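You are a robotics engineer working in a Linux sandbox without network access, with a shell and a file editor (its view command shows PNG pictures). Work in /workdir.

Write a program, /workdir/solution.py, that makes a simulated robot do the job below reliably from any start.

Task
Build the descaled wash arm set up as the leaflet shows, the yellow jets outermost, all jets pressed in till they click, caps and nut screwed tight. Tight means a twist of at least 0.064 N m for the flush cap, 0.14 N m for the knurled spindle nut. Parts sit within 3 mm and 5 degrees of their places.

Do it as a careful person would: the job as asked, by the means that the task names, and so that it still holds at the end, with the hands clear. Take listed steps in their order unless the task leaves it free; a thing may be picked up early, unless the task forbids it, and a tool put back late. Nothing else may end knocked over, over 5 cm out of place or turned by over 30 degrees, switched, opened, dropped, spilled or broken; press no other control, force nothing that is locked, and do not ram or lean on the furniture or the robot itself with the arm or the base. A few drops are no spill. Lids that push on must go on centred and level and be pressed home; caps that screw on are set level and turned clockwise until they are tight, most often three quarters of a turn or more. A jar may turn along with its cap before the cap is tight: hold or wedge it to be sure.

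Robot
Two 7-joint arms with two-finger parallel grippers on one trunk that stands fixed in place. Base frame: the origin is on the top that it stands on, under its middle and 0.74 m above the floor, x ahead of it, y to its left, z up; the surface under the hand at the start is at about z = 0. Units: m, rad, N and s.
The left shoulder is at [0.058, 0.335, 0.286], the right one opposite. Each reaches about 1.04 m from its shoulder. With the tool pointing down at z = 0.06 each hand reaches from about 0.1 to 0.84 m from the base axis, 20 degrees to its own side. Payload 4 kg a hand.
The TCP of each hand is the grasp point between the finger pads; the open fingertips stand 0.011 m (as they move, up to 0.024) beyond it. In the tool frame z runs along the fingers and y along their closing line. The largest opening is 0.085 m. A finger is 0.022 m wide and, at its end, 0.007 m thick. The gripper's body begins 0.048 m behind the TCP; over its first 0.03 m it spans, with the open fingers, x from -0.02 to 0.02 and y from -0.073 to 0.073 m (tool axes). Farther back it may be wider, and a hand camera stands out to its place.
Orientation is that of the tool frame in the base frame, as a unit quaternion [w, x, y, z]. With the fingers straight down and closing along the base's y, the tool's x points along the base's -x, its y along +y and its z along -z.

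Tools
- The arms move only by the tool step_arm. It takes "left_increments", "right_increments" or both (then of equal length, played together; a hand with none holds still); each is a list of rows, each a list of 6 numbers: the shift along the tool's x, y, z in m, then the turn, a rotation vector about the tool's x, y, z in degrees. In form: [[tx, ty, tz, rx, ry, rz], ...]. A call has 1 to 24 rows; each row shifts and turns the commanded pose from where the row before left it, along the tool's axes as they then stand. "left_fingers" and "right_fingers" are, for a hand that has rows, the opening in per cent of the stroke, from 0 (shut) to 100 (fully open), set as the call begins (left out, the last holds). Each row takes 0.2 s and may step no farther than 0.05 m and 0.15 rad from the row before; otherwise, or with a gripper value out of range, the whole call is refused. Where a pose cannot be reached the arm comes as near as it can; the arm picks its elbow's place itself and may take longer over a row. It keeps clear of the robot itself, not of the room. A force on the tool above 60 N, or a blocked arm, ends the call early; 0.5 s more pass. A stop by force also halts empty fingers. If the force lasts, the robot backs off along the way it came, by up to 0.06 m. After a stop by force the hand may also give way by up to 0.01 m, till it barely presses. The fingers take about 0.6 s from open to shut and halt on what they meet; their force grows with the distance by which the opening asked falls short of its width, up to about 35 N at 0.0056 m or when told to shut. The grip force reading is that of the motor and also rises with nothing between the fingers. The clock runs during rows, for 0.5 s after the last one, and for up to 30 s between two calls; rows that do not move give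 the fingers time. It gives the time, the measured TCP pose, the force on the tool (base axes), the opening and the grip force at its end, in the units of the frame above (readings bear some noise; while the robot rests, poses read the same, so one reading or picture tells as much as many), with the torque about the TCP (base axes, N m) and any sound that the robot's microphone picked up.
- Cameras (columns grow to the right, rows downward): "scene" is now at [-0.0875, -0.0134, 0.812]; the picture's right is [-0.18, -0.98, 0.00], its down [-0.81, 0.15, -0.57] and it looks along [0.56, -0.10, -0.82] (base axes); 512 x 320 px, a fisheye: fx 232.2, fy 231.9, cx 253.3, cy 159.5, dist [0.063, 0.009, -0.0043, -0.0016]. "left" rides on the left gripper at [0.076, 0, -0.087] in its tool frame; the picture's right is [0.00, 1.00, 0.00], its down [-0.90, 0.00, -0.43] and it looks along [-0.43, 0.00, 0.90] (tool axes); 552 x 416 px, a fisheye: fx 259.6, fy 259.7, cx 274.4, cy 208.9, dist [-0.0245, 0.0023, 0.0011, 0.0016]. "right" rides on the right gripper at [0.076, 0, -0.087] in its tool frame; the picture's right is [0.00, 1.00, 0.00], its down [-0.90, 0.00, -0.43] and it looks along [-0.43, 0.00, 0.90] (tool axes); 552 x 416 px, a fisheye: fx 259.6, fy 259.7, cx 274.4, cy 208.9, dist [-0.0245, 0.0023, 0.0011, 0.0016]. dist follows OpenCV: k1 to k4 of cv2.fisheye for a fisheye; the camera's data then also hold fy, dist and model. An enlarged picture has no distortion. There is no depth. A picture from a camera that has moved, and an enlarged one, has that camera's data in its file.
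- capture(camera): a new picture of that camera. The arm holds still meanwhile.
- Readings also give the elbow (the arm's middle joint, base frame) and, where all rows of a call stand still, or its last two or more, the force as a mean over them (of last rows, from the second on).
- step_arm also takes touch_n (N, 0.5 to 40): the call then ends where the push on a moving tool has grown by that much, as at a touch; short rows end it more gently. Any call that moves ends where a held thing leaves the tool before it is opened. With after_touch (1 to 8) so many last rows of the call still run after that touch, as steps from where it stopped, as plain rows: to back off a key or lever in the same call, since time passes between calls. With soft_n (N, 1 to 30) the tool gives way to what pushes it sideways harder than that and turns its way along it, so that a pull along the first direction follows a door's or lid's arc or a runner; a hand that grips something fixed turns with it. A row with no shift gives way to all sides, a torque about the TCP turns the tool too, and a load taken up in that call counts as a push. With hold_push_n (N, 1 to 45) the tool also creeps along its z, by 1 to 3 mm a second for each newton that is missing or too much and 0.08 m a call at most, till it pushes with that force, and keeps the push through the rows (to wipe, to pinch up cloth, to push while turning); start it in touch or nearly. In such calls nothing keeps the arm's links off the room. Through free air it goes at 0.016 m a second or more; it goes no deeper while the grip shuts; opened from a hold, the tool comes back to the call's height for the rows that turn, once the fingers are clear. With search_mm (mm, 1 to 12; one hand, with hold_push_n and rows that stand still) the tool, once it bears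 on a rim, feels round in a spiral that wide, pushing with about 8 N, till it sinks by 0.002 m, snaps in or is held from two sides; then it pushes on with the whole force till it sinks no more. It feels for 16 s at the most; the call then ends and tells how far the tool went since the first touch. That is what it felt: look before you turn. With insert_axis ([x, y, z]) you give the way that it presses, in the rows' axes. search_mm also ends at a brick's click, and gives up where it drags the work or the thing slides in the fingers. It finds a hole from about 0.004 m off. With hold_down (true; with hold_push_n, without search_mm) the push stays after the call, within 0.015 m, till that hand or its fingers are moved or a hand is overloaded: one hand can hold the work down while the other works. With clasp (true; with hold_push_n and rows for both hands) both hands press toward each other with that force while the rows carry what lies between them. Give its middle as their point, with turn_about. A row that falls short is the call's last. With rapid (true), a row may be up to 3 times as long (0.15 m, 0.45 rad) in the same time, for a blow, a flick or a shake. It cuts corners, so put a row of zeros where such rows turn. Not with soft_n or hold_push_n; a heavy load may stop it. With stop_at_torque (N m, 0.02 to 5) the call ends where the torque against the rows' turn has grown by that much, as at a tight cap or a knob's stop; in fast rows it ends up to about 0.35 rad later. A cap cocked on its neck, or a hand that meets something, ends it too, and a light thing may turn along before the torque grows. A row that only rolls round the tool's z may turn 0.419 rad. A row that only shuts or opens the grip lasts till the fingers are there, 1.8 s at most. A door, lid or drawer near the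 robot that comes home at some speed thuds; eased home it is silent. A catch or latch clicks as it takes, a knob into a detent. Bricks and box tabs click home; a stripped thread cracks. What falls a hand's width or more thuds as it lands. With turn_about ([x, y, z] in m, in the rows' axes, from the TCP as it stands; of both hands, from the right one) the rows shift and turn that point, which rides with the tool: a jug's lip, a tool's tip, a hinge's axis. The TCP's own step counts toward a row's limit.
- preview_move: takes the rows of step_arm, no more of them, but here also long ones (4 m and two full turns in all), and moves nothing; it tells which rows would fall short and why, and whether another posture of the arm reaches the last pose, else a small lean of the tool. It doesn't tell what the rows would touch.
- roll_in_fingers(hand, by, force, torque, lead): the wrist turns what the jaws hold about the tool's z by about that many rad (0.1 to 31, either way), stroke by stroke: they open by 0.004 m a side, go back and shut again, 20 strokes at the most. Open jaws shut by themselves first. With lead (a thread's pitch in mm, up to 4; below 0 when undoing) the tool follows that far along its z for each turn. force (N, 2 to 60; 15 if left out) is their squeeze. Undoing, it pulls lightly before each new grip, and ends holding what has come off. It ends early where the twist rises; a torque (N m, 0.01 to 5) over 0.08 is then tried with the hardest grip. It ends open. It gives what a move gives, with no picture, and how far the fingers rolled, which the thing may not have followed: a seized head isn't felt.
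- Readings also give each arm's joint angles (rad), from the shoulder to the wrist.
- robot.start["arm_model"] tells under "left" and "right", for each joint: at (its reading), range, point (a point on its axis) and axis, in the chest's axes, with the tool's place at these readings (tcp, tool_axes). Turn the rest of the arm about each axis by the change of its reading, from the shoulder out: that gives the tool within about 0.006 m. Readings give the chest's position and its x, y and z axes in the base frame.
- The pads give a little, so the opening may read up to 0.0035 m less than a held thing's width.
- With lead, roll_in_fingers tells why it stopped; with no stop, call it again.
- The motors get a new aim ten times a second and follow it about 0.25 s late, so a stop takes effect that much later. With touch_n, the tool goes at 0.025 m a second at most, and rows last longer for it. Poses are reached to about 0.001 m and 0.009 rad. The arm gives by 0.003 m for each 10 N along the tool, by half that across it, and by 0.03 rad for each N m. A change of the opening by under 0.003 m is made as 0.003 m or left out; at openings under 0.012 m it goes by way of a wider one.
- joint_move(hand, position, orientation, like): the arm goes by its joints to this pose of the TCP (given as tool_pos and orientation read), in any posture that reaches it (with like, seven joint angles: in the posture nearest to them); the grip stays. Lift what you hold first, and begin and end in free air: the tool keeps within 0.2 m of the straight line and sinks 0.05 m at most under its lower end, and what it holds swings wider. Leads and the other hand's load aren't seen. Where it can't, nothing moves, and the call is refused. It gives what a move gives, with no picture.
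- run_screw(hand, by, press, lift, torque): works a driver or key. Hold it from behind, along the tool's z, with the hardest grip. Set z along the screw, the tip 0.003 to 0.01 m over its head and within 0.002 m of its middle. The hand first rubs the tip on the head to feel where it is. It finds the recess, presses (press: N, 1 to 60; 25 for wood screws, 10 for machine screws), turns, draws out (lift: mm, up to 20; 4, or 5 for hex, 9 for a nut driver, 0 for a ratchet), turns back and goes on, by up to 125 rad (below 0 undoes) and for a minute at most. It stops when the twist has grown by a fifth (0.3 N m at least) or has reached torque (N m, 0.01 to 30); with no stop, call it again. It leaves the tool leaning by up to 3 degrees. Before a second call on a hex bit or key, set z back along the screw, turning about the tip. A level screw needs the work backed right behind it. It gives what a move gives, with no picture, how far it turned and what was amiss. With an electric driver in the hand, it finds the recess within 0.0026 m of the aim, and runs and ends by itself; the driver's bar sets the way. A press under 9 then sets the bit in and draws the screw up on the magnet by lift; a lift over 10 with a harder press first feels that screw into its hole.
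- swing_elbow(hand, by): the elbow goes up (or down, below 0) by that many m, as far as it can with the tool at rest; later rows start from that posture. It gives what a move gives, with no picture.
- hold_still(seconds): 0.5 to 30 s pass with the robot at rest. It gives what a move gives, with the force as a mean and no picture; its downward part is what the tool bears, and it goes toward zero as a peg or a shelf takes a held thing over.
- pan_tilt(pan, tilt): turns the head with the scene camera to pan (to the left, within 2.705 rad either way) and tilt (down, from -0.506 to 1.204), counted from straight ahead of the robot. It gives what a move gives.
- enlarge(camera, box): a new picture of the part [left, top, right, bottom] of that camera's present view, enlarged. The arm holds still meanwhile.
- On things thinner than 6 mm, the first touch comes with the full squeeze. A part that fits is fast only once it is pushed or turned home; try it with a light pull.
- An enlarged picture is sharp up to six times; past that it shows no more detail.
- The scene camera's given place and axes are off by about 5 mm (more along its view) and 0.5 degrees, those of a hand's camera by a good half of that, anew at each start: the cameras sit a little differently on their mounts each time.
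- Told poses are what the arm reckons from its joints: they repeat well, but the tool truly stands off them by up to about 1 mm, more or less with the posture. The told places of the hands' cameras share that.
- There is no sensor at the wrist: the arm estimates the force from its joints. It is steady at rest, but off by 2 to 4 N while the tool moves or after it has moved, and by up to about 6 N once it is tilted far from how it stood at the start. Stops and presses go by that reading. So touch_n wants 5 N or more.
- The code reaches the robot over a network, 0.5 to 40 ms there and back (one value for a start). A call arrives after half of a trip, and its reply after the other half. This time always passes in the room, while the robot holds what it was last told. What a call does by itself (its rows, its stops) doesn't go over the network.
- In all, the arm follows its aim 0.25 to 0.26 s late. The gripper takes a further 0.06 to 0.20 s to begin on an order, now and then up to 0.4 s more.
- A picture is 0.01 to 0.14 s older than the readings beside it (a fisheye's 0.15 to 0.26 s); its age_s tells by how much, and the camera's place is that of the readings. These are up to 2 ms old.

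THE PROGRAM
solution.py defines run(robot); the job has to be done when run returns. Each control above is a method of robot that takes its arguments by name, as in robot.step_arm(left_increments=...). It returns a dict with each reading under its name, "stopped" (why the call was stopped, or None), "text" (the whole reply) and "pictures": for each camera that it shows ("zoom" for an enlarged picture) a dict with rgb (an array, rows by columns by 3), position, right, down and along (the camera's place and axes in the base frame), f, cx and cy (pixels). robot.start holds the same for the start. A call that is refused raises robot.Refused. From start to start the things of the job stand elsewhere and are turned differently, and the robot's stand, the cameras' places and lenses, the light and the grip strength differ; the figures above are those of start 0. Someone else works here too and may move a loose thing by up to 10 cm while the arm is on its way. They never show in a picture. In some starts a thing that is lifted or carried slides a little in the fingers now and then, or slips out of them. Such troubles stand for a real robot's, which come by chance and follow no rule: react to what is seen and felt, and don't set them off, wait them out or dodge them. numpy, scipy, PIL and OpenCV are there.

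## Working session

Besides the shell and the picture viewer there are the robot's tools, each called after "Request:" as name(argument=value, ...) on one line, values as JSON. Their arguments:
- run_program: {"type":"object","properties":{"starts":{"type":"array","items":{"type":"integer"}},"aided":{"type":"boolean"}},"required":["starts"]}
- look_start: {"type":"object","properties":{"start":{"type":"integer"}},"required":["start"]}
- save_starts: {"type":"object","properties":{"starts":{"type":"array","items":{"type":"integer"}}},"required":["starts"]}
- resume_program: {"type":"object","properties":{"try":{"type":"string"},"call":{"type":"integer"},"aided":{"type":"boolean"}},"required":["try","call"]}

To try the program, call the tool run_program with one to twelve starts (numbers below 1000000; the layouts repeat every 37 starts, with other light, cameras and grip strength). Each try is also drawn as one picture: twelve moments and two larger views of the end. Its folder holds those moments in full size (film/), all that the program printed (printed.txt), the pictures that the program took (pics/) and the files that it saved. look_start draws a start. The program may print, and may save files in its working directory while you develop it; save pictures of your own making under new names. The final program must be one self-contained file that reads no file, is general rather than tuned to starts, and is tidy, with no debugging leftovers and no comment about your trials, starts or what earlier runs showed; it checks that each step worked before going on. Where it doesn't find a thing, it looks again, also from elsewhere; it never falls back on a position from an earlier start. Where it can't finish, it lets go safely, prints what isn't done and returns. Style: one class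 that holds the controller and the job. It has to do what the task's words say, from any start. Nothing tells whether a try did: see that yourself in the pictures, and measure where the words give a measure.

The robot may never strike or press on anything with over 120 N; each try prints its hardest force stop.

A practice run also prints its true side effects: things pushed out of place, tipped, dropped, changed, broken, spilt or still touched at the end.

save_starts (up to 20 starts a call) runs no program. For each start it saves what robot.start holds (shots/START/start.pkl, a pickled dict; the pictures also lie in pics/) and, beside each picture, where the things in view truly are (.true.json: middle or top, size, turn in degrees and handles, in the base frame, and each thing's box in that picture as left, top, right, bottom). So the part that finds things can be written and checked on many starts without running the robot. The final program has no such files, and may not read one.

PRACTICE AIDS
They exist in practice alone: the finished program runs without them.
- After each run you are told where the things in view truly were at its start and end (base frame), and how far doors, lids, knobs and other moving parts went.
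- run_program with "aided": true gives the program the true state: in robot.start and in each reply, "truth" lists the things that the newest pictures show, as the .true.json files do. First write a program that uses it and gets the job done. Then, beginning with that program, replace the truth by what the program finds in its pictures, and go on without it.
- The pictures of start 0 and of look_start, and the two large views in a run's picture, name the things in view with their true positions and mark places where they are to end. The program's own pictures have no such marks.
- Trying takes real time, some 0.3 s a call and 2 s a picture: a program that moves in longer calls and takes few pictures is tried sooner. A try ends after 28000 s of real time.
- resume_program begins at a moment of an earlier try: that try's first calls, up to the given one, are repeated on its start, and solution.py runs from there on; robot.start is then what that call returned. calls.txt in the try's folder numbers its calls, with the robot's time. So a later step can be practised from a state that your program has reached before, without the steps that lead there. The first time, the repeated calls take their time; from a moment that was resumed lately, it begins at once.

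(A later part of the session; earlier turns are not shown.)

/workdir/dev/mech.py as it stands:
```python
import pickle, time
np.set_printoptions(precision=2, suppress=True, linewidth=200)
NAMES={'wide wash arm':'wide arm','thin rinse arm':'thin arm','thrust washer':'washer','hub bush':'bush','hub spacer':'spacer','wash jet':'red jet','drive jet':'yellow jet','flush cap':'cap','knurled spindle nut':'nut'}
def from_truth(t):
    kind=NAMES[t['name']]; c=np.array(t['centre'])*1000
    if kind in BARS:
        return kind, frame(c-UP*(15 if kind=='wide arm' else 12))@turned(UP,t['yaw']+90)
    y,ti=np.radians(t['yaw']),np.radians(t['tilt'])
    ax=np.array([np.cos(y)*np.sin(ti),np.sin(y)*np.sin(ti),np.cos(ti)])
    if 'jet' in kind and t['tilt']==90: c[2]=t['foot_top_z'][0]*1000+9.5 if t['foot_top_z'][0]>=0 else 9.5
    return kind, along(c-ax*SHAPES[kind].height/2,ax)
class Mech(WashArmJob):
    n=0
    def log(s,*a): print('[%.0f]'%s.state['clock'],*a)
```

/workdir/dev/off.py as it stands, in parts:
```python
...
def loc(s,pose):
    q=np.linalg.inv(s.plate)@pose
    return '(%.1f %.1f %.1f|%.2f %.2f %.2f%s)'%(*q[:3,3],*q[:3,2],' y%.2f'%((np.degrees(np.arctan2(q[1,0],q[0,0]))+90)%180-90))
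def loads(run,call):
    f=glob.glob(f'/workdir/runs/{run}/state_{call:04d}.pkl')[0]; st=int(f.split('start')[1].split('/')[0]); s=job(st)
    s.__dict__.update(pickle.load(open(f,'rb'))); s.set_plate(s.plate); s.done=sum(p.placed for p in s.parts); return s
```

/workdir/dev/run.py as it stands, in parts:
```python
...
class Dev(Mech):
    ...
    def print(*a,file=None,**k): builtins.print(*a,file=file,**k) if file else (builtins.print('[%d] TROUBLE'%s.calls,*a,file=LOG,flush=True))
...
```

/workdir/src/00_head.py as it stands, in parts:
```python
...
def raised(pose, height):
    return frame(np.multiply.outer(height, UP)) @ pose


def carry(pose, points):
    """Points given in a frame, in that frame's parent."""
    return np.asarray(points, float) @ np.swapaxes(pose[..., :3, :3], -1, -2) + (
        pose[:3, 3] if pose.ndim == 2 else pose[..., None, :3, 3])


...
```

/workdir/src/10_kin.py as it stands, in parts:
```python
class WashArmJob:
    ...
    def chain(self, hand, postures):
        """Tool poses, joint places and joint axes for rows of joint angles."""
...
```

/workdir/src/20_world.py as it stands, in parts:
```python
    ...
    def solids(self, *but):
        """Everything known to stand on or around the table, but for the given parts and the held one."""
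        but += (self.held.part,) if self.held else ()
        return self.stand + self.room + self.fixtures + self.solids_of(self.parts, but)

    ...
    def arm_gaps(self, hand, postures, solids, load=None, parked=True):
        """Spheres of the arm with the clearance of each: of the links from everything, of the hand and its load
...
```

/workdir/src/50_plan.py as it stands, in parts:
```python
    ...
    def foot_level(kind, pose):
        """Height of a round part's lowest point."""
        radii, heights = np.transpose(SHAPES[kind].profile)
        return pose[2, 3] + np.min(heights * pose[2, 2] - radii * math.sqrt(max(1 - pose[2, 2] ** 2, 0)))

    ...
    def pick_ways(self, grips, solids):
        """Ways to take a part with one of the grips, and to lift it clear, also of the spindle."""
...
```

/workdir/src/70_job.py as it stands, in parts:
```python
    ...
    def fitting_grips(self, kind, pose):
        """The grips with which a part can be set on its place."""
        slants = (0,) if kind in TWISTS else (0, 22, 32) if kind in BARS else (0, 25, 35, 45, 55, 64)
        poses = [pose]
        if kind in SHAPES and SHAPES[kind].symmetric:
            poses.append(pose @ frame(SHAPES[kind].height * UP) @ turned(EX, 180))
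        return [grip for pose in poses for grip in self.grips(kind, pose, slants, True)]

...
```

```bash
cd /workdir; cat src/10_kin.py src/20_world.py src/41_look.py
```

```text
class WashArmJob:
    def __init__(self, robot):
        self.robot, self.state = robot, robot.start
        self.random = np.random.default_rng(0)
        self.arms = {hand: self.arm_geometry(hand) for hand in HANDS}
        self.mounts = {camera: np.eye(4) for camera in HANDS + ('scene',)}
        self.offsets = {camera: np.zeros(3) for camera in self.mounts}  # how far told places are off
        self.plate = None
        self.stand = [block(np.eye(4), (-3000, 3000), (-3000, 3000), (-100, 0)), post(np.eye(4), 0, 0, 47, (0, 80)),
                      block(np.eye(4), (-115, 70), (-38, 38), (70, 120)), post(np.eye(4), -120, 0, 100, (720, 920)),
                      post(along(MAST[0], MAST[1] - MAST[0]), 0, 0, 25, (0, 670))]
        self.stand += [post(np.eye(4), *arm.base[:2], 50, (0, 200)) for arm in self.arms.values()]
        self.room, self.fixtures, self.parts = [], [], []
        self.held, self.parked = None, None
        self.done, self.attempt, self.setbacks = 0, None, []
        self.lenses = {camera: self.picture(camera, shot) for camera, shot in self.state['pictures'].items()}

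    # ---- Readings and kinematics

    def call(self, name, **arguments):
        reply = getattr(self.robot, name)(**arguments)
        if 'left_tool_pos' in reply:
            self.state = reply
        return reply

    def tool(self, hand):
        w, x, y, z = self.state[hand + '_orientation']
        return frame(np.multiply(self.state[hand + '_tool_pos'], 1000) - self.offsets[hand],
                     Rotation.from_quat([x, y, z, w]).as_matrix())

    def joints(self, hand):
        return np.array(self.state[hand + '_joint angles'])

    def opening(self, hand):
        return min(self.state[hand + '_finger_gap'] * 1000, FULL_OPENING)

    def force(self, hand):
        return np.array(self.state[hand + '_ft_force'])

    def arm_geometry(self, hand):
        """The arm with all joints at zero, where it stands straight up."""
        model = self.state['arm_model'][hand]
        points = 1000 * (np.vstack([model['point'], model['tcp']]) + self.state['chest position'])
        axes = unit(model['axis'])
        for k, angle in enumerate(model['at']):
            back = Rotation.from_rotvec(-angle * axes[k])
            points[k + 1:] = points[k] + back.apply(points[k + 1:] - points[k])
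            axes[k:] = back.apply(axes[k:])
        return Record(base=points[0], links=np.diff(points, axis=0), signs=np.round(axes.sum(axis=1)),
                      limits=np.array(model['range']), shoulder=np.append(points[0, :2], points[1, 2]),
                      lengths=np.diff(points[[1, 3, 5, 7], 2]))

    def chain(self, hand, postures):
        """Tool poses, joint places and joint axes for rows of joint angles."""
        arm, count = self.arms[hand], len(postures)
        x, y, z = np.tile(np.eye(3)[:, None], (1, count, 1))
        place, places, axes = np.tile(arm.base - self.offsets[hand], (count, 1)), [], []
        for k, link in enumerate(arm.links):
            angle = arm.signs[k] * postures[:, k, None]
            cos, sin = np.cos(angle), np.sin(angle)
            places.append(place)
            axes.append(arm.signs[k] * (y if k % 2 else z))
            if k % 2:
                z, x = cos * z + sin * x, cos * x - sin * z
            else:
                x, y = cos * x + sin * y, cos * y - sin * x
            place = place + x * link[0] + y * link[1] + z * link[2]
        return frame(place, np.stack([-x, -y, z], axis=-1)), np.stack(places, axis=1), np.stack(axes, axis=1)

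    def follow(self, hand, postures, goals, rounds=4):
        """The least joint motion to nearby tool poses, and whether it gets there."""
        for _ in range(rounds):
            poses, places, axes = self.chain(hand, postures)
            jacobian = np.concatenate([np.cross(axes, poses[:, None, :3, 3] - places) / 300, axes], axis=2)
            error = np.hstack([(goals[..., :3, 3] - poses[:, :3, 3]) / 300,
                               np.cross(poses[:, :3, :3], goals[..., :3, :3], axis=-2).sum(axis=2) / 2])
            normal = jacobian.transpose(0, 2, 1) @ jacobian + 1e-4 * np.eye(6)
            step = (jacobian @ np.linalg.solve(normal, error[..., None]))[..., 0]
            postures = postures + step / np.maximum(np.abs(step).max(axis=1, keepdims=True) / 0.4, 1)
        return postures, np.abs(error).max(axis=1) < 5e-3

    def rough_postures(self, hand, poses):
        """Joint angles all round the elbow's circle, for an arm without offsets, with each one's pose number."""
        arm = self.arms[hand]
        upper, fore, last = arm.lengths
        swivels = np.radians(np.arange(-105, 106, 15))
        line = poses[:, :3, 3] - last * poses[:, :3, 2] - arm.shoulder
        span = np.linalg.norm(line, axis=1)
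        index = np.repeat(np.flatnonzero((span > 238) & (span < upper + fore - 4)), len(swivels))
        swivel, line, span = np.resize(swivels, len(index))[:, None], line[index], span[index, None]
        ahead = line / span
        above = unit(UP - ahead * ahead[:, 2:])
        inner = (upper ** 2 - fore ** 2 + span ** 2) / (2 * span)
        elbow = ahead * inner + np.sqrt(upper ** 2 - inner ** 2) * (
            above * np.cos(swivel) + np.cross(ahead, above) * np.sin(swivel))
        first, second = unit(elbow), unit(line - elbow)
        hinge = unit(np.cross(first, second))
        shoulder = np.stack([np.cross(hinge, first), hinge, first], axis=2)
        wrist = np.stack([np.cross(hinge, second), hinge, second], axis=1) @ (poses[index, :3, :3] * (-1, -1, 1))

        def euler(turns):
            return [np.arctan2(turns[:, 1, 2], turns[:, 0, 2]), np.arccos(np.clip(turns[:, 2, 2], -1, 1)),
                    np.arctan2(turns[:, 2, 1], -turns[:, 2, 0])]
        angles = np.column_stack(euler(shoulder) + [np.radians(angle_between(first, second))] + euler(wrist))
        angles = np.vstack([angles, angles * (1, -1, 1, 1, 1, 1, 1) + (np.pi, 0, np.pi, 0, 0, 0, 0)])
        return (angles * arm.signs + np.pi) % (2 * np.pi) - np.pi, np.tile(index, 2)

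    def slack(self, hand, postures):
        limits = self.arms[hand].limits
        return np.minimum(postures - limits[:, 0], limits[:, 1] - postures)

    def wrist_room(self, hand, posture):
        """How many rad the wrist can still roll in the sense that tightens a screw."""
        return self.arms[hand].limits[6, 1] - self.arms[hand].signs[6] * posture[6]

    # ---- What is in the way

    def set_plate(self, plate):
        """The plate with its spindle and cradles, and the walls of the corner that it is bolted in."""
        self.plate = plate
        self.room = [block(plate, (-2000, 2000), (LEFT_WALL, 2000), (0, 2000)),
                     block(plate, (BACK_WALL, 2000), (-2000, 2000), (0, 2000)),
                     block(plate, (-35, 35), (-200, 200), (0, 10)), post(plate, 0, 0, 22, (0, 19)),
                     post(plate, 0, 0, 14, (0, SHOULDER_TOP)), post(plate, 0, 0, 6, (0, SPINDLE_TOP))]
        for x, y in SIDES:
            self.room += [block(plate, (0, 26.5 * x), (142 * y, 158 * y), (0, 38)),
                          block(plate, (19 * x, 26.5 * x), (142 * y, 158 * y), (0, 57)),
                          post(plate, 24 * x, 185 * y, 5, (0, 12))]

    @staticmethod
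    def part_solids(kind, pose):
        if kind in BARS:
            bar = BARS[kind]
            studs = [post(pose, 0, sign * y, bar.stud, (0, bar.stud_top)) for y in bar.studs for sign in (-1, 1)]
            return studs + [block(pose, (-bar.side, bar.side), (-bar.reach, bar.reach), (0, bar.deck)),
                            post(pose, 0, 0, bar.radius, (0, bar.height))]
        profile = SHAPES[kind].profile
        return [post(pose, 0, 0, radius, (low, high)) for (radius, low), (_, high) in zip(profile, profile[1:])
                if high - low > 1]

    @staticmethod
    def part_spheres(kind):
        if kind in BARS:
            bar = BARS[kind]
            return np.array([(0, y, 12, bar.side + 6) for y in np.linspace(8 - bar.reach, bar.reach - 8, 27)]
                            + [(0, 0, 12, bar.radius + 3)])
        shape = SHAPES[kind]
        return np.array([(0, 0, shape.height / 2, math.hypot(shape.radius, shape.height / 2))])

    def solids_of(self, parts, but=()):
        return [solid for part in parts if not any(part is other for other in but)
                for solid in self.part_solids(part.kind, part.pose)]

    def solids(self, *but):
        """Everything known to stand on or around the table, but for the given parts and the held one."""
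        but += (self.held.part,) if self.held else ()
        return self.stand + self.room + self.fixtures + self.solids_of(self.parts, but)

    @staticmethod
    def hand_gaps(poses, opening, solids):
        """Clearance of the fingers and of the rest of the hand."""
        return [sphere_gaps(carry(poses, spheres[:, :3]), spheres[:, 3], solids, far).min(axis=1)
                for spheres, far in zip(hand_spheres(opening), (6.0, 25.0))]

    def capsules(self, hand):
        """An arm as it stands, as (start, end, radius)."""
        pose, places, _ = (value[0] for value in self.chain(hand, self.joints(hand)[None]))
        return [(places[0], places[1], 60), (places[1], places[3], 60), (places[3], places[5], 58),
                (places[5], carry(pose, (0, 0, -150)), 60), (*carry(pose, [(20, 0, -130), (0, 0, -40)]), 88)]

    def arm_gaps(self, hand, postures, solids, load=None, parked=True):
        """Spheres of the arm with the clearance of each: of the links from everything, of the hand and its load
        from the two arms. parked: the other arm will make way."""
        poses, places, _ = self.chain(hand, postures)
        shares = np.linspace(0, 1, 6)[:, None]
        links = np.concatenate([places[:, None, a] + shares * (places[:, None, b] - places[:, None, a])
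                                for a, b in ((1, 3), (3, 5))], axis=1)[:, 2:]
        radii = np.array([58, 58, 58, 66, 66, 58, 54, 52, 52, 60])
        gaps = sphere_gaps(links, radii, [solid for solid in solids if solid.high[2] > 100 or solid.low[2] < -50])
        spheres = HAND_OUTLINE if load is None else np.vstack([HAND_OUTLINE, load])
        centres = carry(poses, spheres[:, :3])
        own = [segment_distance(centres, places[:, None, a], places[:, None, b]) for a, b in ((0, 1), (1, 3))]
        gaps = np.hstack([gaps, np.minimum(*own) - spheres[:, 3] - 62])
        centres, radii = np.concatenate([links, centres], axis=1), np.append(radii, spheres[:, 3])
        for start, end, radius in self.capsules(HANDS[hand == 'left'])[:1 if parked else None]:
            gaps = np.minimum(gaps, segment_distance(centres, start, end) - radii - radius - 10)
        return centres, gaps

    def load_spheres(self, hand):
        if self.held is None or self.held.hand != hand:
            return None
        spheres = self.part_spheres(self.held.part.kind)
        return np.column_stack([carry(np.linalg.inv(self.held.grip), spheres[:, :3]), spheres[:, 3]])

    def travel_gaps(self, hand, postures, solids):
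        """Spheres of the whole arm and its load with the clearance of each. A load has to stay over the table."""
        load = self.load_spheres(hand)
        fingers, body = hand_spheres(self.opening(hand))
        spheres = np.vstack([fingers[::3], body] + ([] if load is None else [load]))
        centres = carry(self.chain(hand, postures)[0], spheres[:, :3])
        gaps = sphere_gaps(centres, spheres[:, 3], solids, 35.0)
        if load is not None:
            gaps[:, -1] = np.minimum(gaps[:, -1], carry(np.linalg.inv(self.plate), centres[:, -1])[:, 0] - TABLE_EDGE)
        links, link_gaps = self.arm_gaps(hand, postures, solids, load, parked=False)
        return np.concatenate([centres, links], axis=1), np.hstack([gaps, link_gaps])

    def posture_costs(self, hand, postures, solids):
        """How awkward postures are; infinite where they can't be used."""
        slack, gaps = self.slack(hand, postures), self.arm_gaps(hand, postures, solids)[1].min(axis=1)
        costs = 10 * np.sum(np.maximum((0.5, 0.3, 0.5, 0.25, 0.5, 0.25, 0.5) - slack, 0) ** 2, axis=1)
        costs += 2 * np.maximum(1 - gaps / 50, 0) ** 2 + 3 * np.maximum(0.45 - np.abs(postures[:, 5]), 0)
        costs += 0.3 * np.maximum(np.abs(postures[:, 1]) - 0.8, 0) + 60 * np.maximum(0.09 - slack.min(axis=1), 0)
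        return np.where((slack.min(axis=1) > 0.03) & (gaps > 0), costs, np.inf)

    def postures_for(self, hand, poses, costs, solids, rise=0.0, most=120):
        """Good postures for tool poses from which the tool can go straight up by rise, as arrays of pose
        numbers, joint angles at the top and costs."""
        postures, index = self.rough_postures(hand, poses)
        usable = self.slack(hand, postures).min(axis=1) > -0.03
        postures, index = np.clip(postures[usable], *(self.arms[hand].limits + (0.04, -0.04)).T), index[usable]
        rough = self.posture_costs(hand, postures, solids) + costs[index]
        order = np.argsort(rough)[:np.isfinite(rough).sum()]
        kinds = index[order] * 4 + 2 * (postures[order, 1] > 0) + (postures[order, 2] > 0)
        order = order[np.sort(np.unique(kinds, return_index=True)[1])][:most]
        postures, index = postures[order], index[order]
        worst, rise = np.zeros(len(index)), np.broadcast_to(rise, len(poses))[index]
        for share in np.linspace(0, 1, 1 + math.ceil(rise.max(initial=0) / 45)):
            postures, reached = self.follow(hand, postures, raised(poses[index], share * rise))
            worst = np.maximum(worst, np.where(reached, self.posture_costs(hand, postures, solids), np.inf))
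        good = np.isfinite(worst)
        return index[good], postures[good], (worst + costs[index])[good]

    @staticmethod
    def joint_distance(first, second):
        return np.linalg.norm((first - second) * (1, 1.3, 0.8, 1, 0.6, 0.7, 0.3), axis=-1)

    def zoom(self, camera, target, size):
        """An enlarged picture of a place, about size mm across."""
        whole = self.lenses[camera]
        eye = self.tool(camera) @ CAMERA
        height, width = whole.rgb.shape[:2]
        distance = np.linalg.norm(target - eye[:3, 3])
        span = 2 * whole.focus[0] * math.atan2(size / 2, distance)
        span = int(np.clip(span, 60, height))
        left, top = np.clip(self.project(whole, target, eye) - span / 2, 0, (width - span, height - span)).astype(int)
        reply = self.call('enlarge', camera=camera, box=[int(v) for v in (left, top, left + span, top + span)])
        return self.picture(camera, reply['pictures']['zoom'], distance + size / 2)

    @staticmethod
    def hidden(eyes, targets, solids, margin):
        """For camera places and targets, whether something comes within the margin of the line of sight."""
        rays = eyes - targets
        points = np.reshape(targets, (-1, 1, 3)) + (3 + 2 * margin) * unit(rays)[:, None]
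        points = points + 0.8 * np.linspace(0, 1, 32)[:, None] ** 2 * rays[:, None]
        return sphere_gaps(points, 0, solids, margin + 1).min(axis=1) < margin

    def look(self, target, distance, size, hands=HANDS, lean=15, earlier=(), but=(), off=20):
        """Takes a hand camera to a view of a place that leans from the vertical by about so many degrees and differs
        from the earlier views, and gives the picture. off: the place's angle from the tool's z in that view."""
        solids, options = self.solids(), []
        ray = turned(EY, -off)[:3, 2]
        axes = np.array([turned(UP, yaw) @ turned(EX, side) @ turned(EY, 180 + slant) for yaw in range(0, 360, 20)
                         for slant in (-20, -5, 10, 25, 40) for side in (-20, 0, 20)] * 2)[:, :3, :3]
        ranges = distance * np.repeat([1, 1.25], len(axes) // 2)
        eyes = target - ranges[:, None] * (axes @ ray)
        costs = ((angle_between(eyes - target, UP) - lean) / 15) ** 2 + 4 * (ranges / distance - 1)
        costs += 6 * self.hidden(eyes, target, self.solids(*but), 4.0)
        for view in earlier:
            costs += 4 * np.maximum(1 - angle_between(eyes - target, view.told[:3, 3] - target) / 35, 0)
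            costs += 1.5 * np.maximum(1 - angle_between(axes[:, :, 1], view.told[:3, 0]) / 90, 0)
        for hand in hands:
            poses = frame(eyes - axes @ CAMERA[:3, 3], axes)
            fingers, body = hand_spheres(FULL_OPENING)
            spheres = np.vstack([fingers[::4], body])
            clear = sphere_gaps(carry(poses, spheres[:, :3]), spheres[:, 3], solids, 30.0).min(axis=1) > 20
            _, postures, totals = self.postures_for(hand, poses[clear], costs[clear], solids, most=300)
            totals += 0.4 * self.joint_distance(postures, self.joints(hand)) + (self.parked == hand)
            options += [(total, hand, posture) for total, posture in zip(totals, postures)]
        for _, hand, posture in sorted(options, key=lambda option: option[0])[:40:13]:
            try:
                self.travel(hand, posture)
            except Trouble:
                continue
            self.set_fingers(hand, FULL_OPENING)
            return self.zoom(hand, target, size)
        return None

    def looks(self, targets, hands=HANDS, lean=25, but=()):
        """Pictures by one camera from different sides, of targets given as place, distance and size."""
        views = []
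        for target in targets:
            view = views and self.look(*target, [views[0].camera], lean, views, but)
            view = view or self.look(*target, hands, lean, views, but)
            views += [view] if view else []
        if not views:
            raise Trouble('no camera gets a view')
        return views
```

View /workdir/runs/037_start48/film.png

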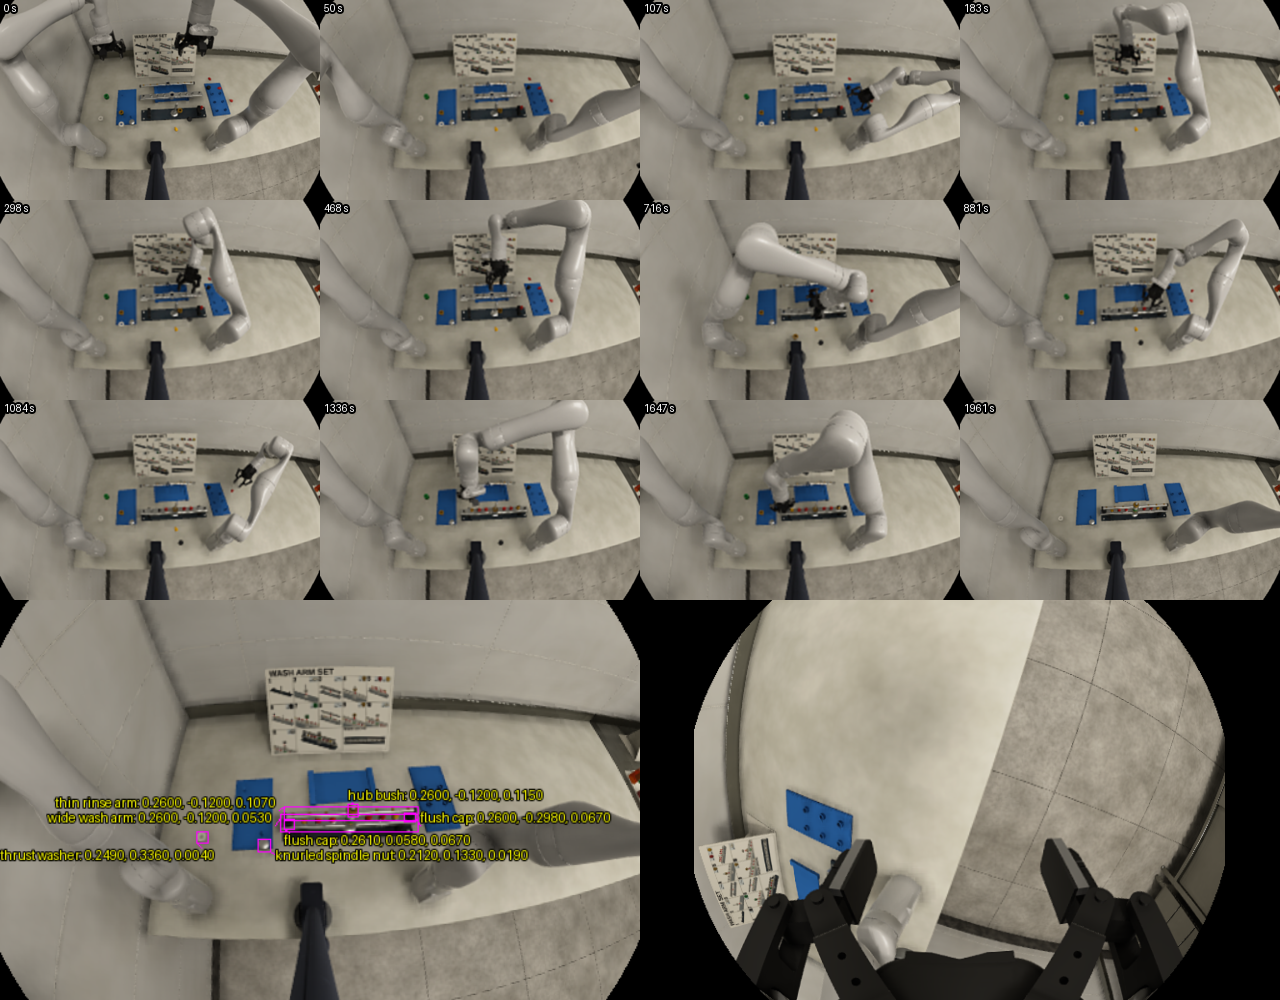

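```bash
cd /workdir; cat pp; cat dev/off.py; ls runs/037_start48/state_*; grep -n "spot washer" runs/037_start48/log.txt; head -3 runs/037_start39/legs.txt; sed -n '/^\[9[0-9][0-9] /p' runs/037_start39/log.txt | cut -c1-230 | tail -30; ls shots
```

```text
#!/bin/bash
OMP_NUM_THREADS=1 OPENBLAS_NUM_THREADS=1 PYTHONPATH=$PYTHONPATH:/workdir/dev exec python3 "$@"
import sys,pickle,time,glob,json; sys.path.insert(0,'/workdir/dev')
import numpy as np, build, cv2
np.set_printoptions(precision=2,suppress=True,linewidth=200)
S=build.load(['mech.py']); globals().update({k:v for k,v in S.__dict__.items() if not k.startswith('__')})
def job(s):
    return Mech(Record(start=pickle.load(open(f'/workdir/shots/{s}/start.pkl','rb'))))
def sheet(ims,cols,f='/tmp/v.png',size=None):
    ims=[np.ascontiguousarray(np.clip(i,0,255).astype(np.uint8)) for i in ims]
    ims=[np.dstack([i]*3) if i.ndim==2 else i for i in ims]
    if size: ims=[cv2.resize(i,(size,int(size*i.shape[0]/i.shape[1])),interpolation=cv2.INTER_AREA if size<i.shape[1] else cv2.INTER_CUBIC) for i in ims]
    h=max(i.shape[0] for i in ims); w=max(i.shape[1] for i in ims); rows=(len(ims)+cols-1)//cols
    M=np.zeros((rows*h,cols*w,3),np.uint8)
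    for k,i in enumerate(ims): M[k//cols*h:k//cols*h+i.shape[0],k%cols*w:k%cols*w+i.shape[1]]=i
    cv2.imwrite(f,M[...,::-1])
def label(im,t,p=(4,14)):
    im=np.ascontiguousarray(np.clip(im,0,255).astype(np.uint8)); cv2.putText(im,str(t),p,0,0.45,(0,0,0),3); cv2.putText(im,str(t),p,0,0.45,(255,255,0),1); return im
def yaw_of(T): return np.degrees(np.arctan2(T[1,0],T[0,0]))
def views(run,tag='*'):
    return [Record(**{**pickle.load(open(f,'rb')),'slopes':{}}) for f in sorted(glob.glob(f'/workdir/runs/{run}/v*_{tag}.pkl'))]
def overlay(s,v,kind,pose,z=1,crop=None,col=(255,0,255),im=None):
    if im is None: im=cv2.resize(v.rgb,None,fx=z,fy=z,interpolation=cv2.INTER_CUBIC)
    p,_=visible_edges(FIGURES[kind],carry(np.linalg.inv(pose),s.eye(v)[:3,3]))
    px=(s.project(v,carry(pose,p))+.5)*z-.5
    for x,y in px.round().astype(int):
        if 0<=x<im.shape[1] and 0<=y<im.shape[0]: im[max(y-1,0):y+1,max(x-1,0):x+1]=col
    return im
RUNS={int(r.split('start')[-1]):r.split('/')[-1] for r in sorted(glob.glob('/workdir/runs/02[12]_*'))}

def circle_regress(s,items,circles):
    """items: (view,pose); circles: (x,y,r,z) -> fitted dr,dz,dx,dy and found share"""
    for name,group in circles.items():
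        A,b,w=[],[],[];tot=0;fd=0
        for x,y,r,z in group:
            out=turned(UP,np.linspace(0,360,40,endpoint=False))[:,:3,0]; pts=np.array([x,y,z])+r*out
            for v,pose,kind in items:
                eye=s.eye(v) if not hasattr(v,'eye') else v.eye
                ok=visible(FIGURES[kind],pts+0.05*(out+UP*(1 if z>0 else -1)),carry(np.linalg.inv(pose),eye[:3,3]))
                if not ok.any(): continue
                P=carry(pose,pts[ok]); n,o,d,sc=s.seek_edges(v,eye,P,np.cross(UP,out[ok])@pose[:3,:3].T,1.5)
                loc=carry(np.linalg.inv(eye),P); push=np.column_stack([n,-np.sum(n*loc[:,:2],1)/loc[:,2]])@eye[:3,:3].T@pose[:3,:3]
                A.append(np.column_stack([(push*out[ok]).sum(1),push[:,2],push[:,0]*np.sign(x),push[:,1]*np.sign(y)])); b.append(o); w.append(np.maximum(d,0)); tot+=(d>=0).sum()
        if not A: continue
        A,b,w=map(np.concatenate,(A,b,w)); x=np.zeros(4)
        for sg in (1,.7,.5,.35,.3,.3,.3,.3):
            ww=w/(1+((b-A@x)/sg)**2)**2; x=np.linalg.solve(A.T@(A*ww[:,None])+0.1*np.eye(4),A.T@(ww*b))
        print('  ',name,'r %.2f z %.2f dx %.2f dy %.2f'%(group[0][2]+x[0],group[0][3]+x[1],x[2],x[3]),'found %.2f'%((w*(np.abs(b-A@x)<0.4)).sum()/max(tot,1)),tot)
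def cjob(st):
    s=job(st); cal=pickle.load(open('/workdir/dev/cal.pkl','rb'))
    for h in HANDS: s.mounts[h]=cal[st,h][1]
    P=cal[st,'right'][0].copy(); P[2,3]=0; s.set_plate(P)
    return s
def centre_of(kind,pose): return carry(pose,(0,0,SHAPES[kind].height/2))
def loadv(run,n):
    f=glob.glob(f'/workdir/runs/{run}/v{n:03d}_*.pkl')[0]; d=pickle.load(open(f,'rb')); v=Record(**{**d,'slopes':{}})
    st=int(f.split('start')[1].split('/')[0]); s=job(st); s.mounts=v.mounts; s.offsets=v.offsets; s.set_plate(v.plate); s.parts=v.parts; s.fixtures=v.fixtures; s.held=v.held
    if v.held: 
        k=v.held.part.kind; m=min((p for p in s.parts if p.kind==k),key=lambda p:np.linalg.norm(p.pose-v.held.part.pose)); s.held.part=m
    return s,v
def loc(s,pose):
    q=np.linalg.inv(s.plate)@pose
    return '(%.1f %.1f %.1f|%.2f %.2f %.2f%s)'%(*q[:3,3],*q[:3,2],' y%.2f'%((np.degrees(np.arctan2(q[1,0],q[0,0]))+90)%180-90))
def loads(run,call):
    f=glob.glob(f'/workdir/runs/{run}/state_{call:04d}.pkl')[0]; st=int(f.split('start')[1].split('/')[0]); s=job(st)
    s.__dict__.update(pickle.load(open(f,'rb'))); s.set_plate(s.plate); s.done=sum(p.placed for p in s.parts); return s
runs/037_start48/state_0193.pkl
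runs/037_start48/state_0237.pkl
runs/037_start48/state_0385.pkl
runs/037_start48/state_0463.pkl
runs/037_start48/state_0521.pkl
runs/037_start48/state_0578.pkl
runs/037_start48/state_0630.pkl
runs/037_start48/state_0686.pkl
runs/037_start48/state_0754.pkl
runs/037_start48/state_0814.pkl
runs/037_start48/state_0871.pkl
runs/037_start48/state_0921.pkl
runs/037_start48/state_0966.pkl
runs/037_start48/state_1008.pkl
runs/037_start48/state_1082.pkl
16:[176 368] spot washer 0.94 [47, 48] (-54.5 317.9 6.9|0.00 -0.02 1.00 y-0.04) TRUE (-55.1 318.3 8.0|0.00 0.00 1.00 y-0.04)[0.008, 0.016]
17:[183 383] spot washer 0.93 [49, 50] (-10.0 455.5 -1.6|-0.01 -0.02 1.00 y51.55) TRUE (-11.0 456.2 0.0|0.00 0.00 1.00 y-0.04)[0.0, 0.008]
1 right False True [-0.726, 0.471, -1.56, 1.55, 0.471, 1.583, 2.313] [-1.413, 0.385, -0.98, 1.425, 0.236, 1.592, 2.313] [-1.405, 0.379, -0.956, 1.424, 0.222, 1.588, 2.328]
2 right False True [-1.405, 0.379, -0.956, 1.424, 0.222, 1.588, 2.328] [-2.1, 0.3, -0.4, 1.3, 0.0, 1.6, 2.313] [-2.091, 0.298, -0.387, 1.3, -0.003, 1.599, 2.316]
3 left False True [-0.337, 0.318, -1.007, 1.428, 0.267, 1.541, 2.487] [-0.197, 0.588, -0.97, 1.709, -0.066, 1.205, 2.531] [-0.187, 0.581, -0.958, 1.709, -0.068, 1.206, 2.531]
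[904 1548]    hover fit 0.76 [117] [-0.26 -0.13 -0.04] gap 18.3
[911 1558]    grip sup 0.79 v[118] 1 moved [ 0.63 -0.07 -0.57] [ 0.   -0.13  0.  ] (-0.2 133.2 93.7|-0.00 0.00 1.00 y14.99) TRUE (-0.3 133.1 94.0|0.00 0.00 1.00 y0.02)[0.094, 0.12]
[914 1560]    base 0.66 (-0.8 0.6 38.0|0.00 0.00 1.00 y-0.08) spin (-0.7 132.6 59.0|0.00 0.00 1.00 y15.01)
[915 1561]    lower to 73.0 left 0.3 (-1.3 132.1 73.4|-0.00 -0.00 1.00 y14.74) F [-0.1  2.5 -1. ] 
[919 1566]    lower to 62.0 left 0.9 (-0.7 132.4 62.9|0.00 -0.00 1.00 y15.31) F [0.5 2.6 0.6] 
[920 1567]    lower to 58.0 left 4.9 (-0.6 132.4 62.9|-0.00 -0.00 1.00 y15.25) F [ 1.1  2.1 -0.9] stop
[940 1587] TEXT heard: snap
[943 1592] pressed True 96.7:0 97.9:-0 95.2:0 94.2:0 92.4:2 90.4:2 88.2:1 87.3:0 85.2:0 85.1:4 85.0:10 84.9:14 84.8:19 83.9:24
[949 1603] measure yellow jet True sup 0.78 v[119, 120] (-0.4 132.4 59.0|0.00 0.00 1.00 y-0.00) TRUE (-0.3 132.1 59.0|0.00 0.00 1.00 y0.02)[0.059, 0.085]
[949 1603] === STEP cap (-1.2 -177.3 58.0|0.00 0.00 1.00 y0.00) cpu 107
[949 1603] take cap right (0, 1) open 44.2 cost 1.3 (55.4 -324.3 7.3|0.00 -0.01 1.00 y0.02)
[960 1620]    hover fit 0.87 [121] [ 0.21 -0.48 -0.01] gap 28.1
[962 1627] JOINT STOP stopped (left hand): the arm was blocked (forearm on something outside); the commanded pose is now the measured one
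[962 1627] LEG left [-0.106, 0.986, -1.787, 1.922, -0.005, 1.349, -0.188] [-0.277, 1.439, -2.749, 2.157, -0.214, 1.331, 0.212] now [-0.546, 1.126, -2.21, 2.079, -0.318, 1.529, 0.532] other [-0.939, 0.555, -1.182, 2.367, 0.813, 0.7
[970 1638]    grip sup 0.78 v[122] 1 moved [-0.04 -0.55  0.12] [-0.03 -0.19  0.  ] (-5.6 -191.9 91.4|-0.00 0.00 1.00 y75.05) TRUE (-6.2 -190.9 93.0|0.00 0.00 1.00 y0.02)[0.092, 0.111]
[973 1641]    base 0.71 (-0.5 0.4 37.9|0.00 0.00 1.00 y-0.06) spin (-0.7 -177.6 57.9|0.00 0.00 1.00 y75.03)
[974 1642]    lower to 72.0 left -0.9 (-1.9 -177.8 71.1|-0.00 -0.00 1.00 y75.05) F [-0.1  0.4  0.3] 
[978 1646]    lower to 65.0 left -0.3 (-0.7 -177.6 64.7|0.01 -0.01 1.00 y75.05) F [-0.8  0.1  0.3] 
[979 1648]    lower to 57.0 left 4.3 (-0.7 -178.4 61.3|0.00 -0.00 1.00 y75.05) F [-0.7  0.3  0.6] stop
[980 1651]    step_arm None stopped in row 6 (right hand): the torque grew by the amount asked; th (0.2 -178.4 88.5|-0.01 0.01 -1.00 y0.82) F [-0.2 -0.5 -0.5] M [-0.12, 0.08, -0.1] q [-0.15  0.46 -0.92  2.43  0.72  0.54 -1.35]
[990 1713]    roll_in_fingers 10.681 the twist at the wrist rose to the torque asked for (-0.1 -177.7 84.6|-0.00 0.00 -1.00 y10.46) F [-0.1  0.2 -0.2] M [-0.27, 0.2, -0.26] q [ 1.58  0.88  1.64  2.49 -1.06  1.08 -2.15]
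[991 1725]    roll_in_fingers 0.035 the twist at the wrist rose to the torque asked for (-0.6 -177.9 84.5|-0.00 0.00 -1.00 y1.39) F [-0.5  1.4 -1.9] M [-0.37, 0.12, -0.2] q [ 1.58  0.9   1.67  2.5  -1.07  1.11 -2.29]
[992 1736]    roll_in_fingers 0.017 the twist at the wrist rose to the torque asked for (-0.3 -177.8 84.6|-0.00 0.00 -1.00 y-4.22) F [ 0.5  0.8 -0.6] M [-0.29, 0.01, -0.12] q [ 1.58  0.92  1.68  2.5  -1.07  1.13 -2.38]
[995 1740] tightened True
0
1
10
11
12
13
14
15
16
17
18
19
2
20
21
22
23
24
3
4
40
5
6
7
8
9
```

Request:
save_starts(starts=[39,42,43,48,50,51,56,59,60])

```text
shots/39: start.pkl, pics/000_scene.true.json, pics/000_right.true.json, pics/000_left.true.json
shots/42: start.pkl, pics/000_scene.true.json, pics/000_right.true.json, pics/000_left.true.json
shots/43: start.pkl, pics/000_scene.true.json, pics/000_right.true.json, pics/000_left.true.json
shots/48: start.pkl, pics/000_scene.true.json, pics/000_right.true.json, pics/000_left.true.json
shots/50: start.pkl, pics/000_scene.true.json, pics/000_right.true.json, pics/000_left.true.json
shots/51: start.pkl, pics/000_scene.true.json, pics/000_right.true.json, pics/000_left.true.json
shots/56: start.pkl, pics/000_scene.true.json, pics/000_right.true.json, pics/000_left.true.json
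shots/59: start.pkl, pics/000_scene.true.json, pics/000_right.true.json, pics/000_left.true.json
shots/60: start.pkl, pics/000_scene.true.json, pics/000_right.true.json, pics/000_left.true.json
```

```bash
cd /workdir; cat > /tmp/a.py <<'EOF'
from off import *
s=loads('037_start48',1082)
p=[p for p in s.parts if p.kind=='washer' and not p.placed][0]
print(loc(s,p.pose),s.foot_level('washer',p.pose))
for dz in (0,0.5,1,1.6):
    q=raised(p.pose,dz); g=s.fitting_grips('washer',q); print(dz,len(g),len(s.pick_ways(g,s.solids(p))))
# the blocked forearm
s=loads('037_start39',949)
a=np.array([-0.106, 0.986, -1.787, 1.922, -0.005, 1.349, -0.188]);b=np.array([-0.277, 1.439, -2.749, 2.157, -0.214, 1.331, 0.212]);c=np.array([-0.546, 1.126, -2.21, 2.079, -0.318, 1.529, 0.532])
inv=np.linalg.inv(s.plate)
for n,q in (('from',a),('to',b),('now',c)):
    T,P,_=s.chain('left',q[None]); print(n,'tool',T[0,:3,3],'elbow',P[0,3],'wrist',P[0,5],'| plate frame elbow',carry(inv,P[0,3]),'wrist',carry(inv,P[0,5]))
    print(s.arm_gaps('left',q[None],s.solids())[1][0])
print(s.plate)
EOF
./pp /tmp/a.py; grep -n "^96[0-4] " runs/037_start39/legs.txt runs/037_start39/calls.txt | cut -c1-300
```

```text
(-10.0 455.5 -1.6|-0.01 -0.02 1.00 y51.55) -1.9219389770391615
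0 278 0
0.5 278 211
1 278 614
1.6 278 614
from tool [ 51.39  93.7  346.35] elbow [403.85 380.15 523.27] wrist [306.17  81.3  521.63] | plate frame elbow [143.48 399.35 523.27] wrist [ 45.9  100.46 521.63]
[ 60.    60.    60.    60.    60.    60.    60.    60.    60.    60.   147.62 165.91 146.77 143.24 240.08 205.55 164.06 172.62]
to tool [ -5.31 334.01 456.95] elbow [455.88 461.33 343.5 ] wrist [284.85 314.85 562.93] | plate frame elbow [195.49 480.54 343.5 ] wrist [ 24.5  334.01 562.93]
[ 60.    60.    60.    48.46  48.46  60.    60.    60.    60.    60.    80.64 100.69  78.47  81.08 175.97 147.72 113.55 131.54]
now tool [ 19.31 261.78 444.38] elbow [374.43 539.76 471.46] wrist [306.63 245.26 558.24] | plate frame elbow [114.01 558.94 471.46] wrist [ 46.31 264.42 558.24]
[ 60.    60.    19.03 -29.94 -29.94  36.96  60.    60.    60.    60.    76.61  92.44  81.46  79.15 175.09 147.15 115.93 138.67]
[[  1.     0.     0.   260.24]
 [ -0.     1.    -0.   -19.15]
 [ -0.     0.     1.     0.  ]
 [  0.     0.     0.     1.  ]]
runs/037_start39/legs.txt:255:961 left True True [0.096, 0.604, -0.881, 1.684, 0.264, 1.365, -0.691] [-0.091, 1.021, -1.815, 1.921, 0.025, 1.348, -0.24] [-0.106, 0.986, -1.787, 1.922, -0.005, 1.349, -0.188]
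runs/037_start39/legs.txt:256:962 left True False [-0.106, 0.986, -1.787, 1.922, -0.005, 1.349, -0.188] [-0.277, 1.439, -2.749, 2.157, -0.214, 1.331, 0.212] [-0.546, 1.126, -2.21, 2.079, -0.318, 1.529, 0.532]
runs/037_start39/legs.txt:257:963 left True True [-0.546, 1.126, -2.21, 2.079, -0.318, 1.529, 0.532] [0.246, 0.403, -2.465, 1.427, -0.362, 1.834, -0.299] [0.258, 0.405, -2.461, 1.428, -0.358, 1.833, -0.304]
runs/037_start39/legs.txt:258:964 left True True [0.258, 0.405, -2.461, 1.428, -0.358, 1.833, -0.304] [0.9, -0.3, -2.0, 1.3, 0.0, 1.6, -0.691] [0.925, -0.321, -1.946, 1.297, -0.026, 1.602, -0.668]
runs/037_start39/calls.txt:960:960 1620.5 s step_arm
runs/037_start39/calls.txt:961:961 1624.3 s joint_move
runs/037_start39/calls.txt:962:962 1627.1 s joint_move
runs/037_start39/calls.txt:963:963 1630.5 s joint_move
runs/037_start39/calls.txt:964:964 1633.0 s joint_move
```

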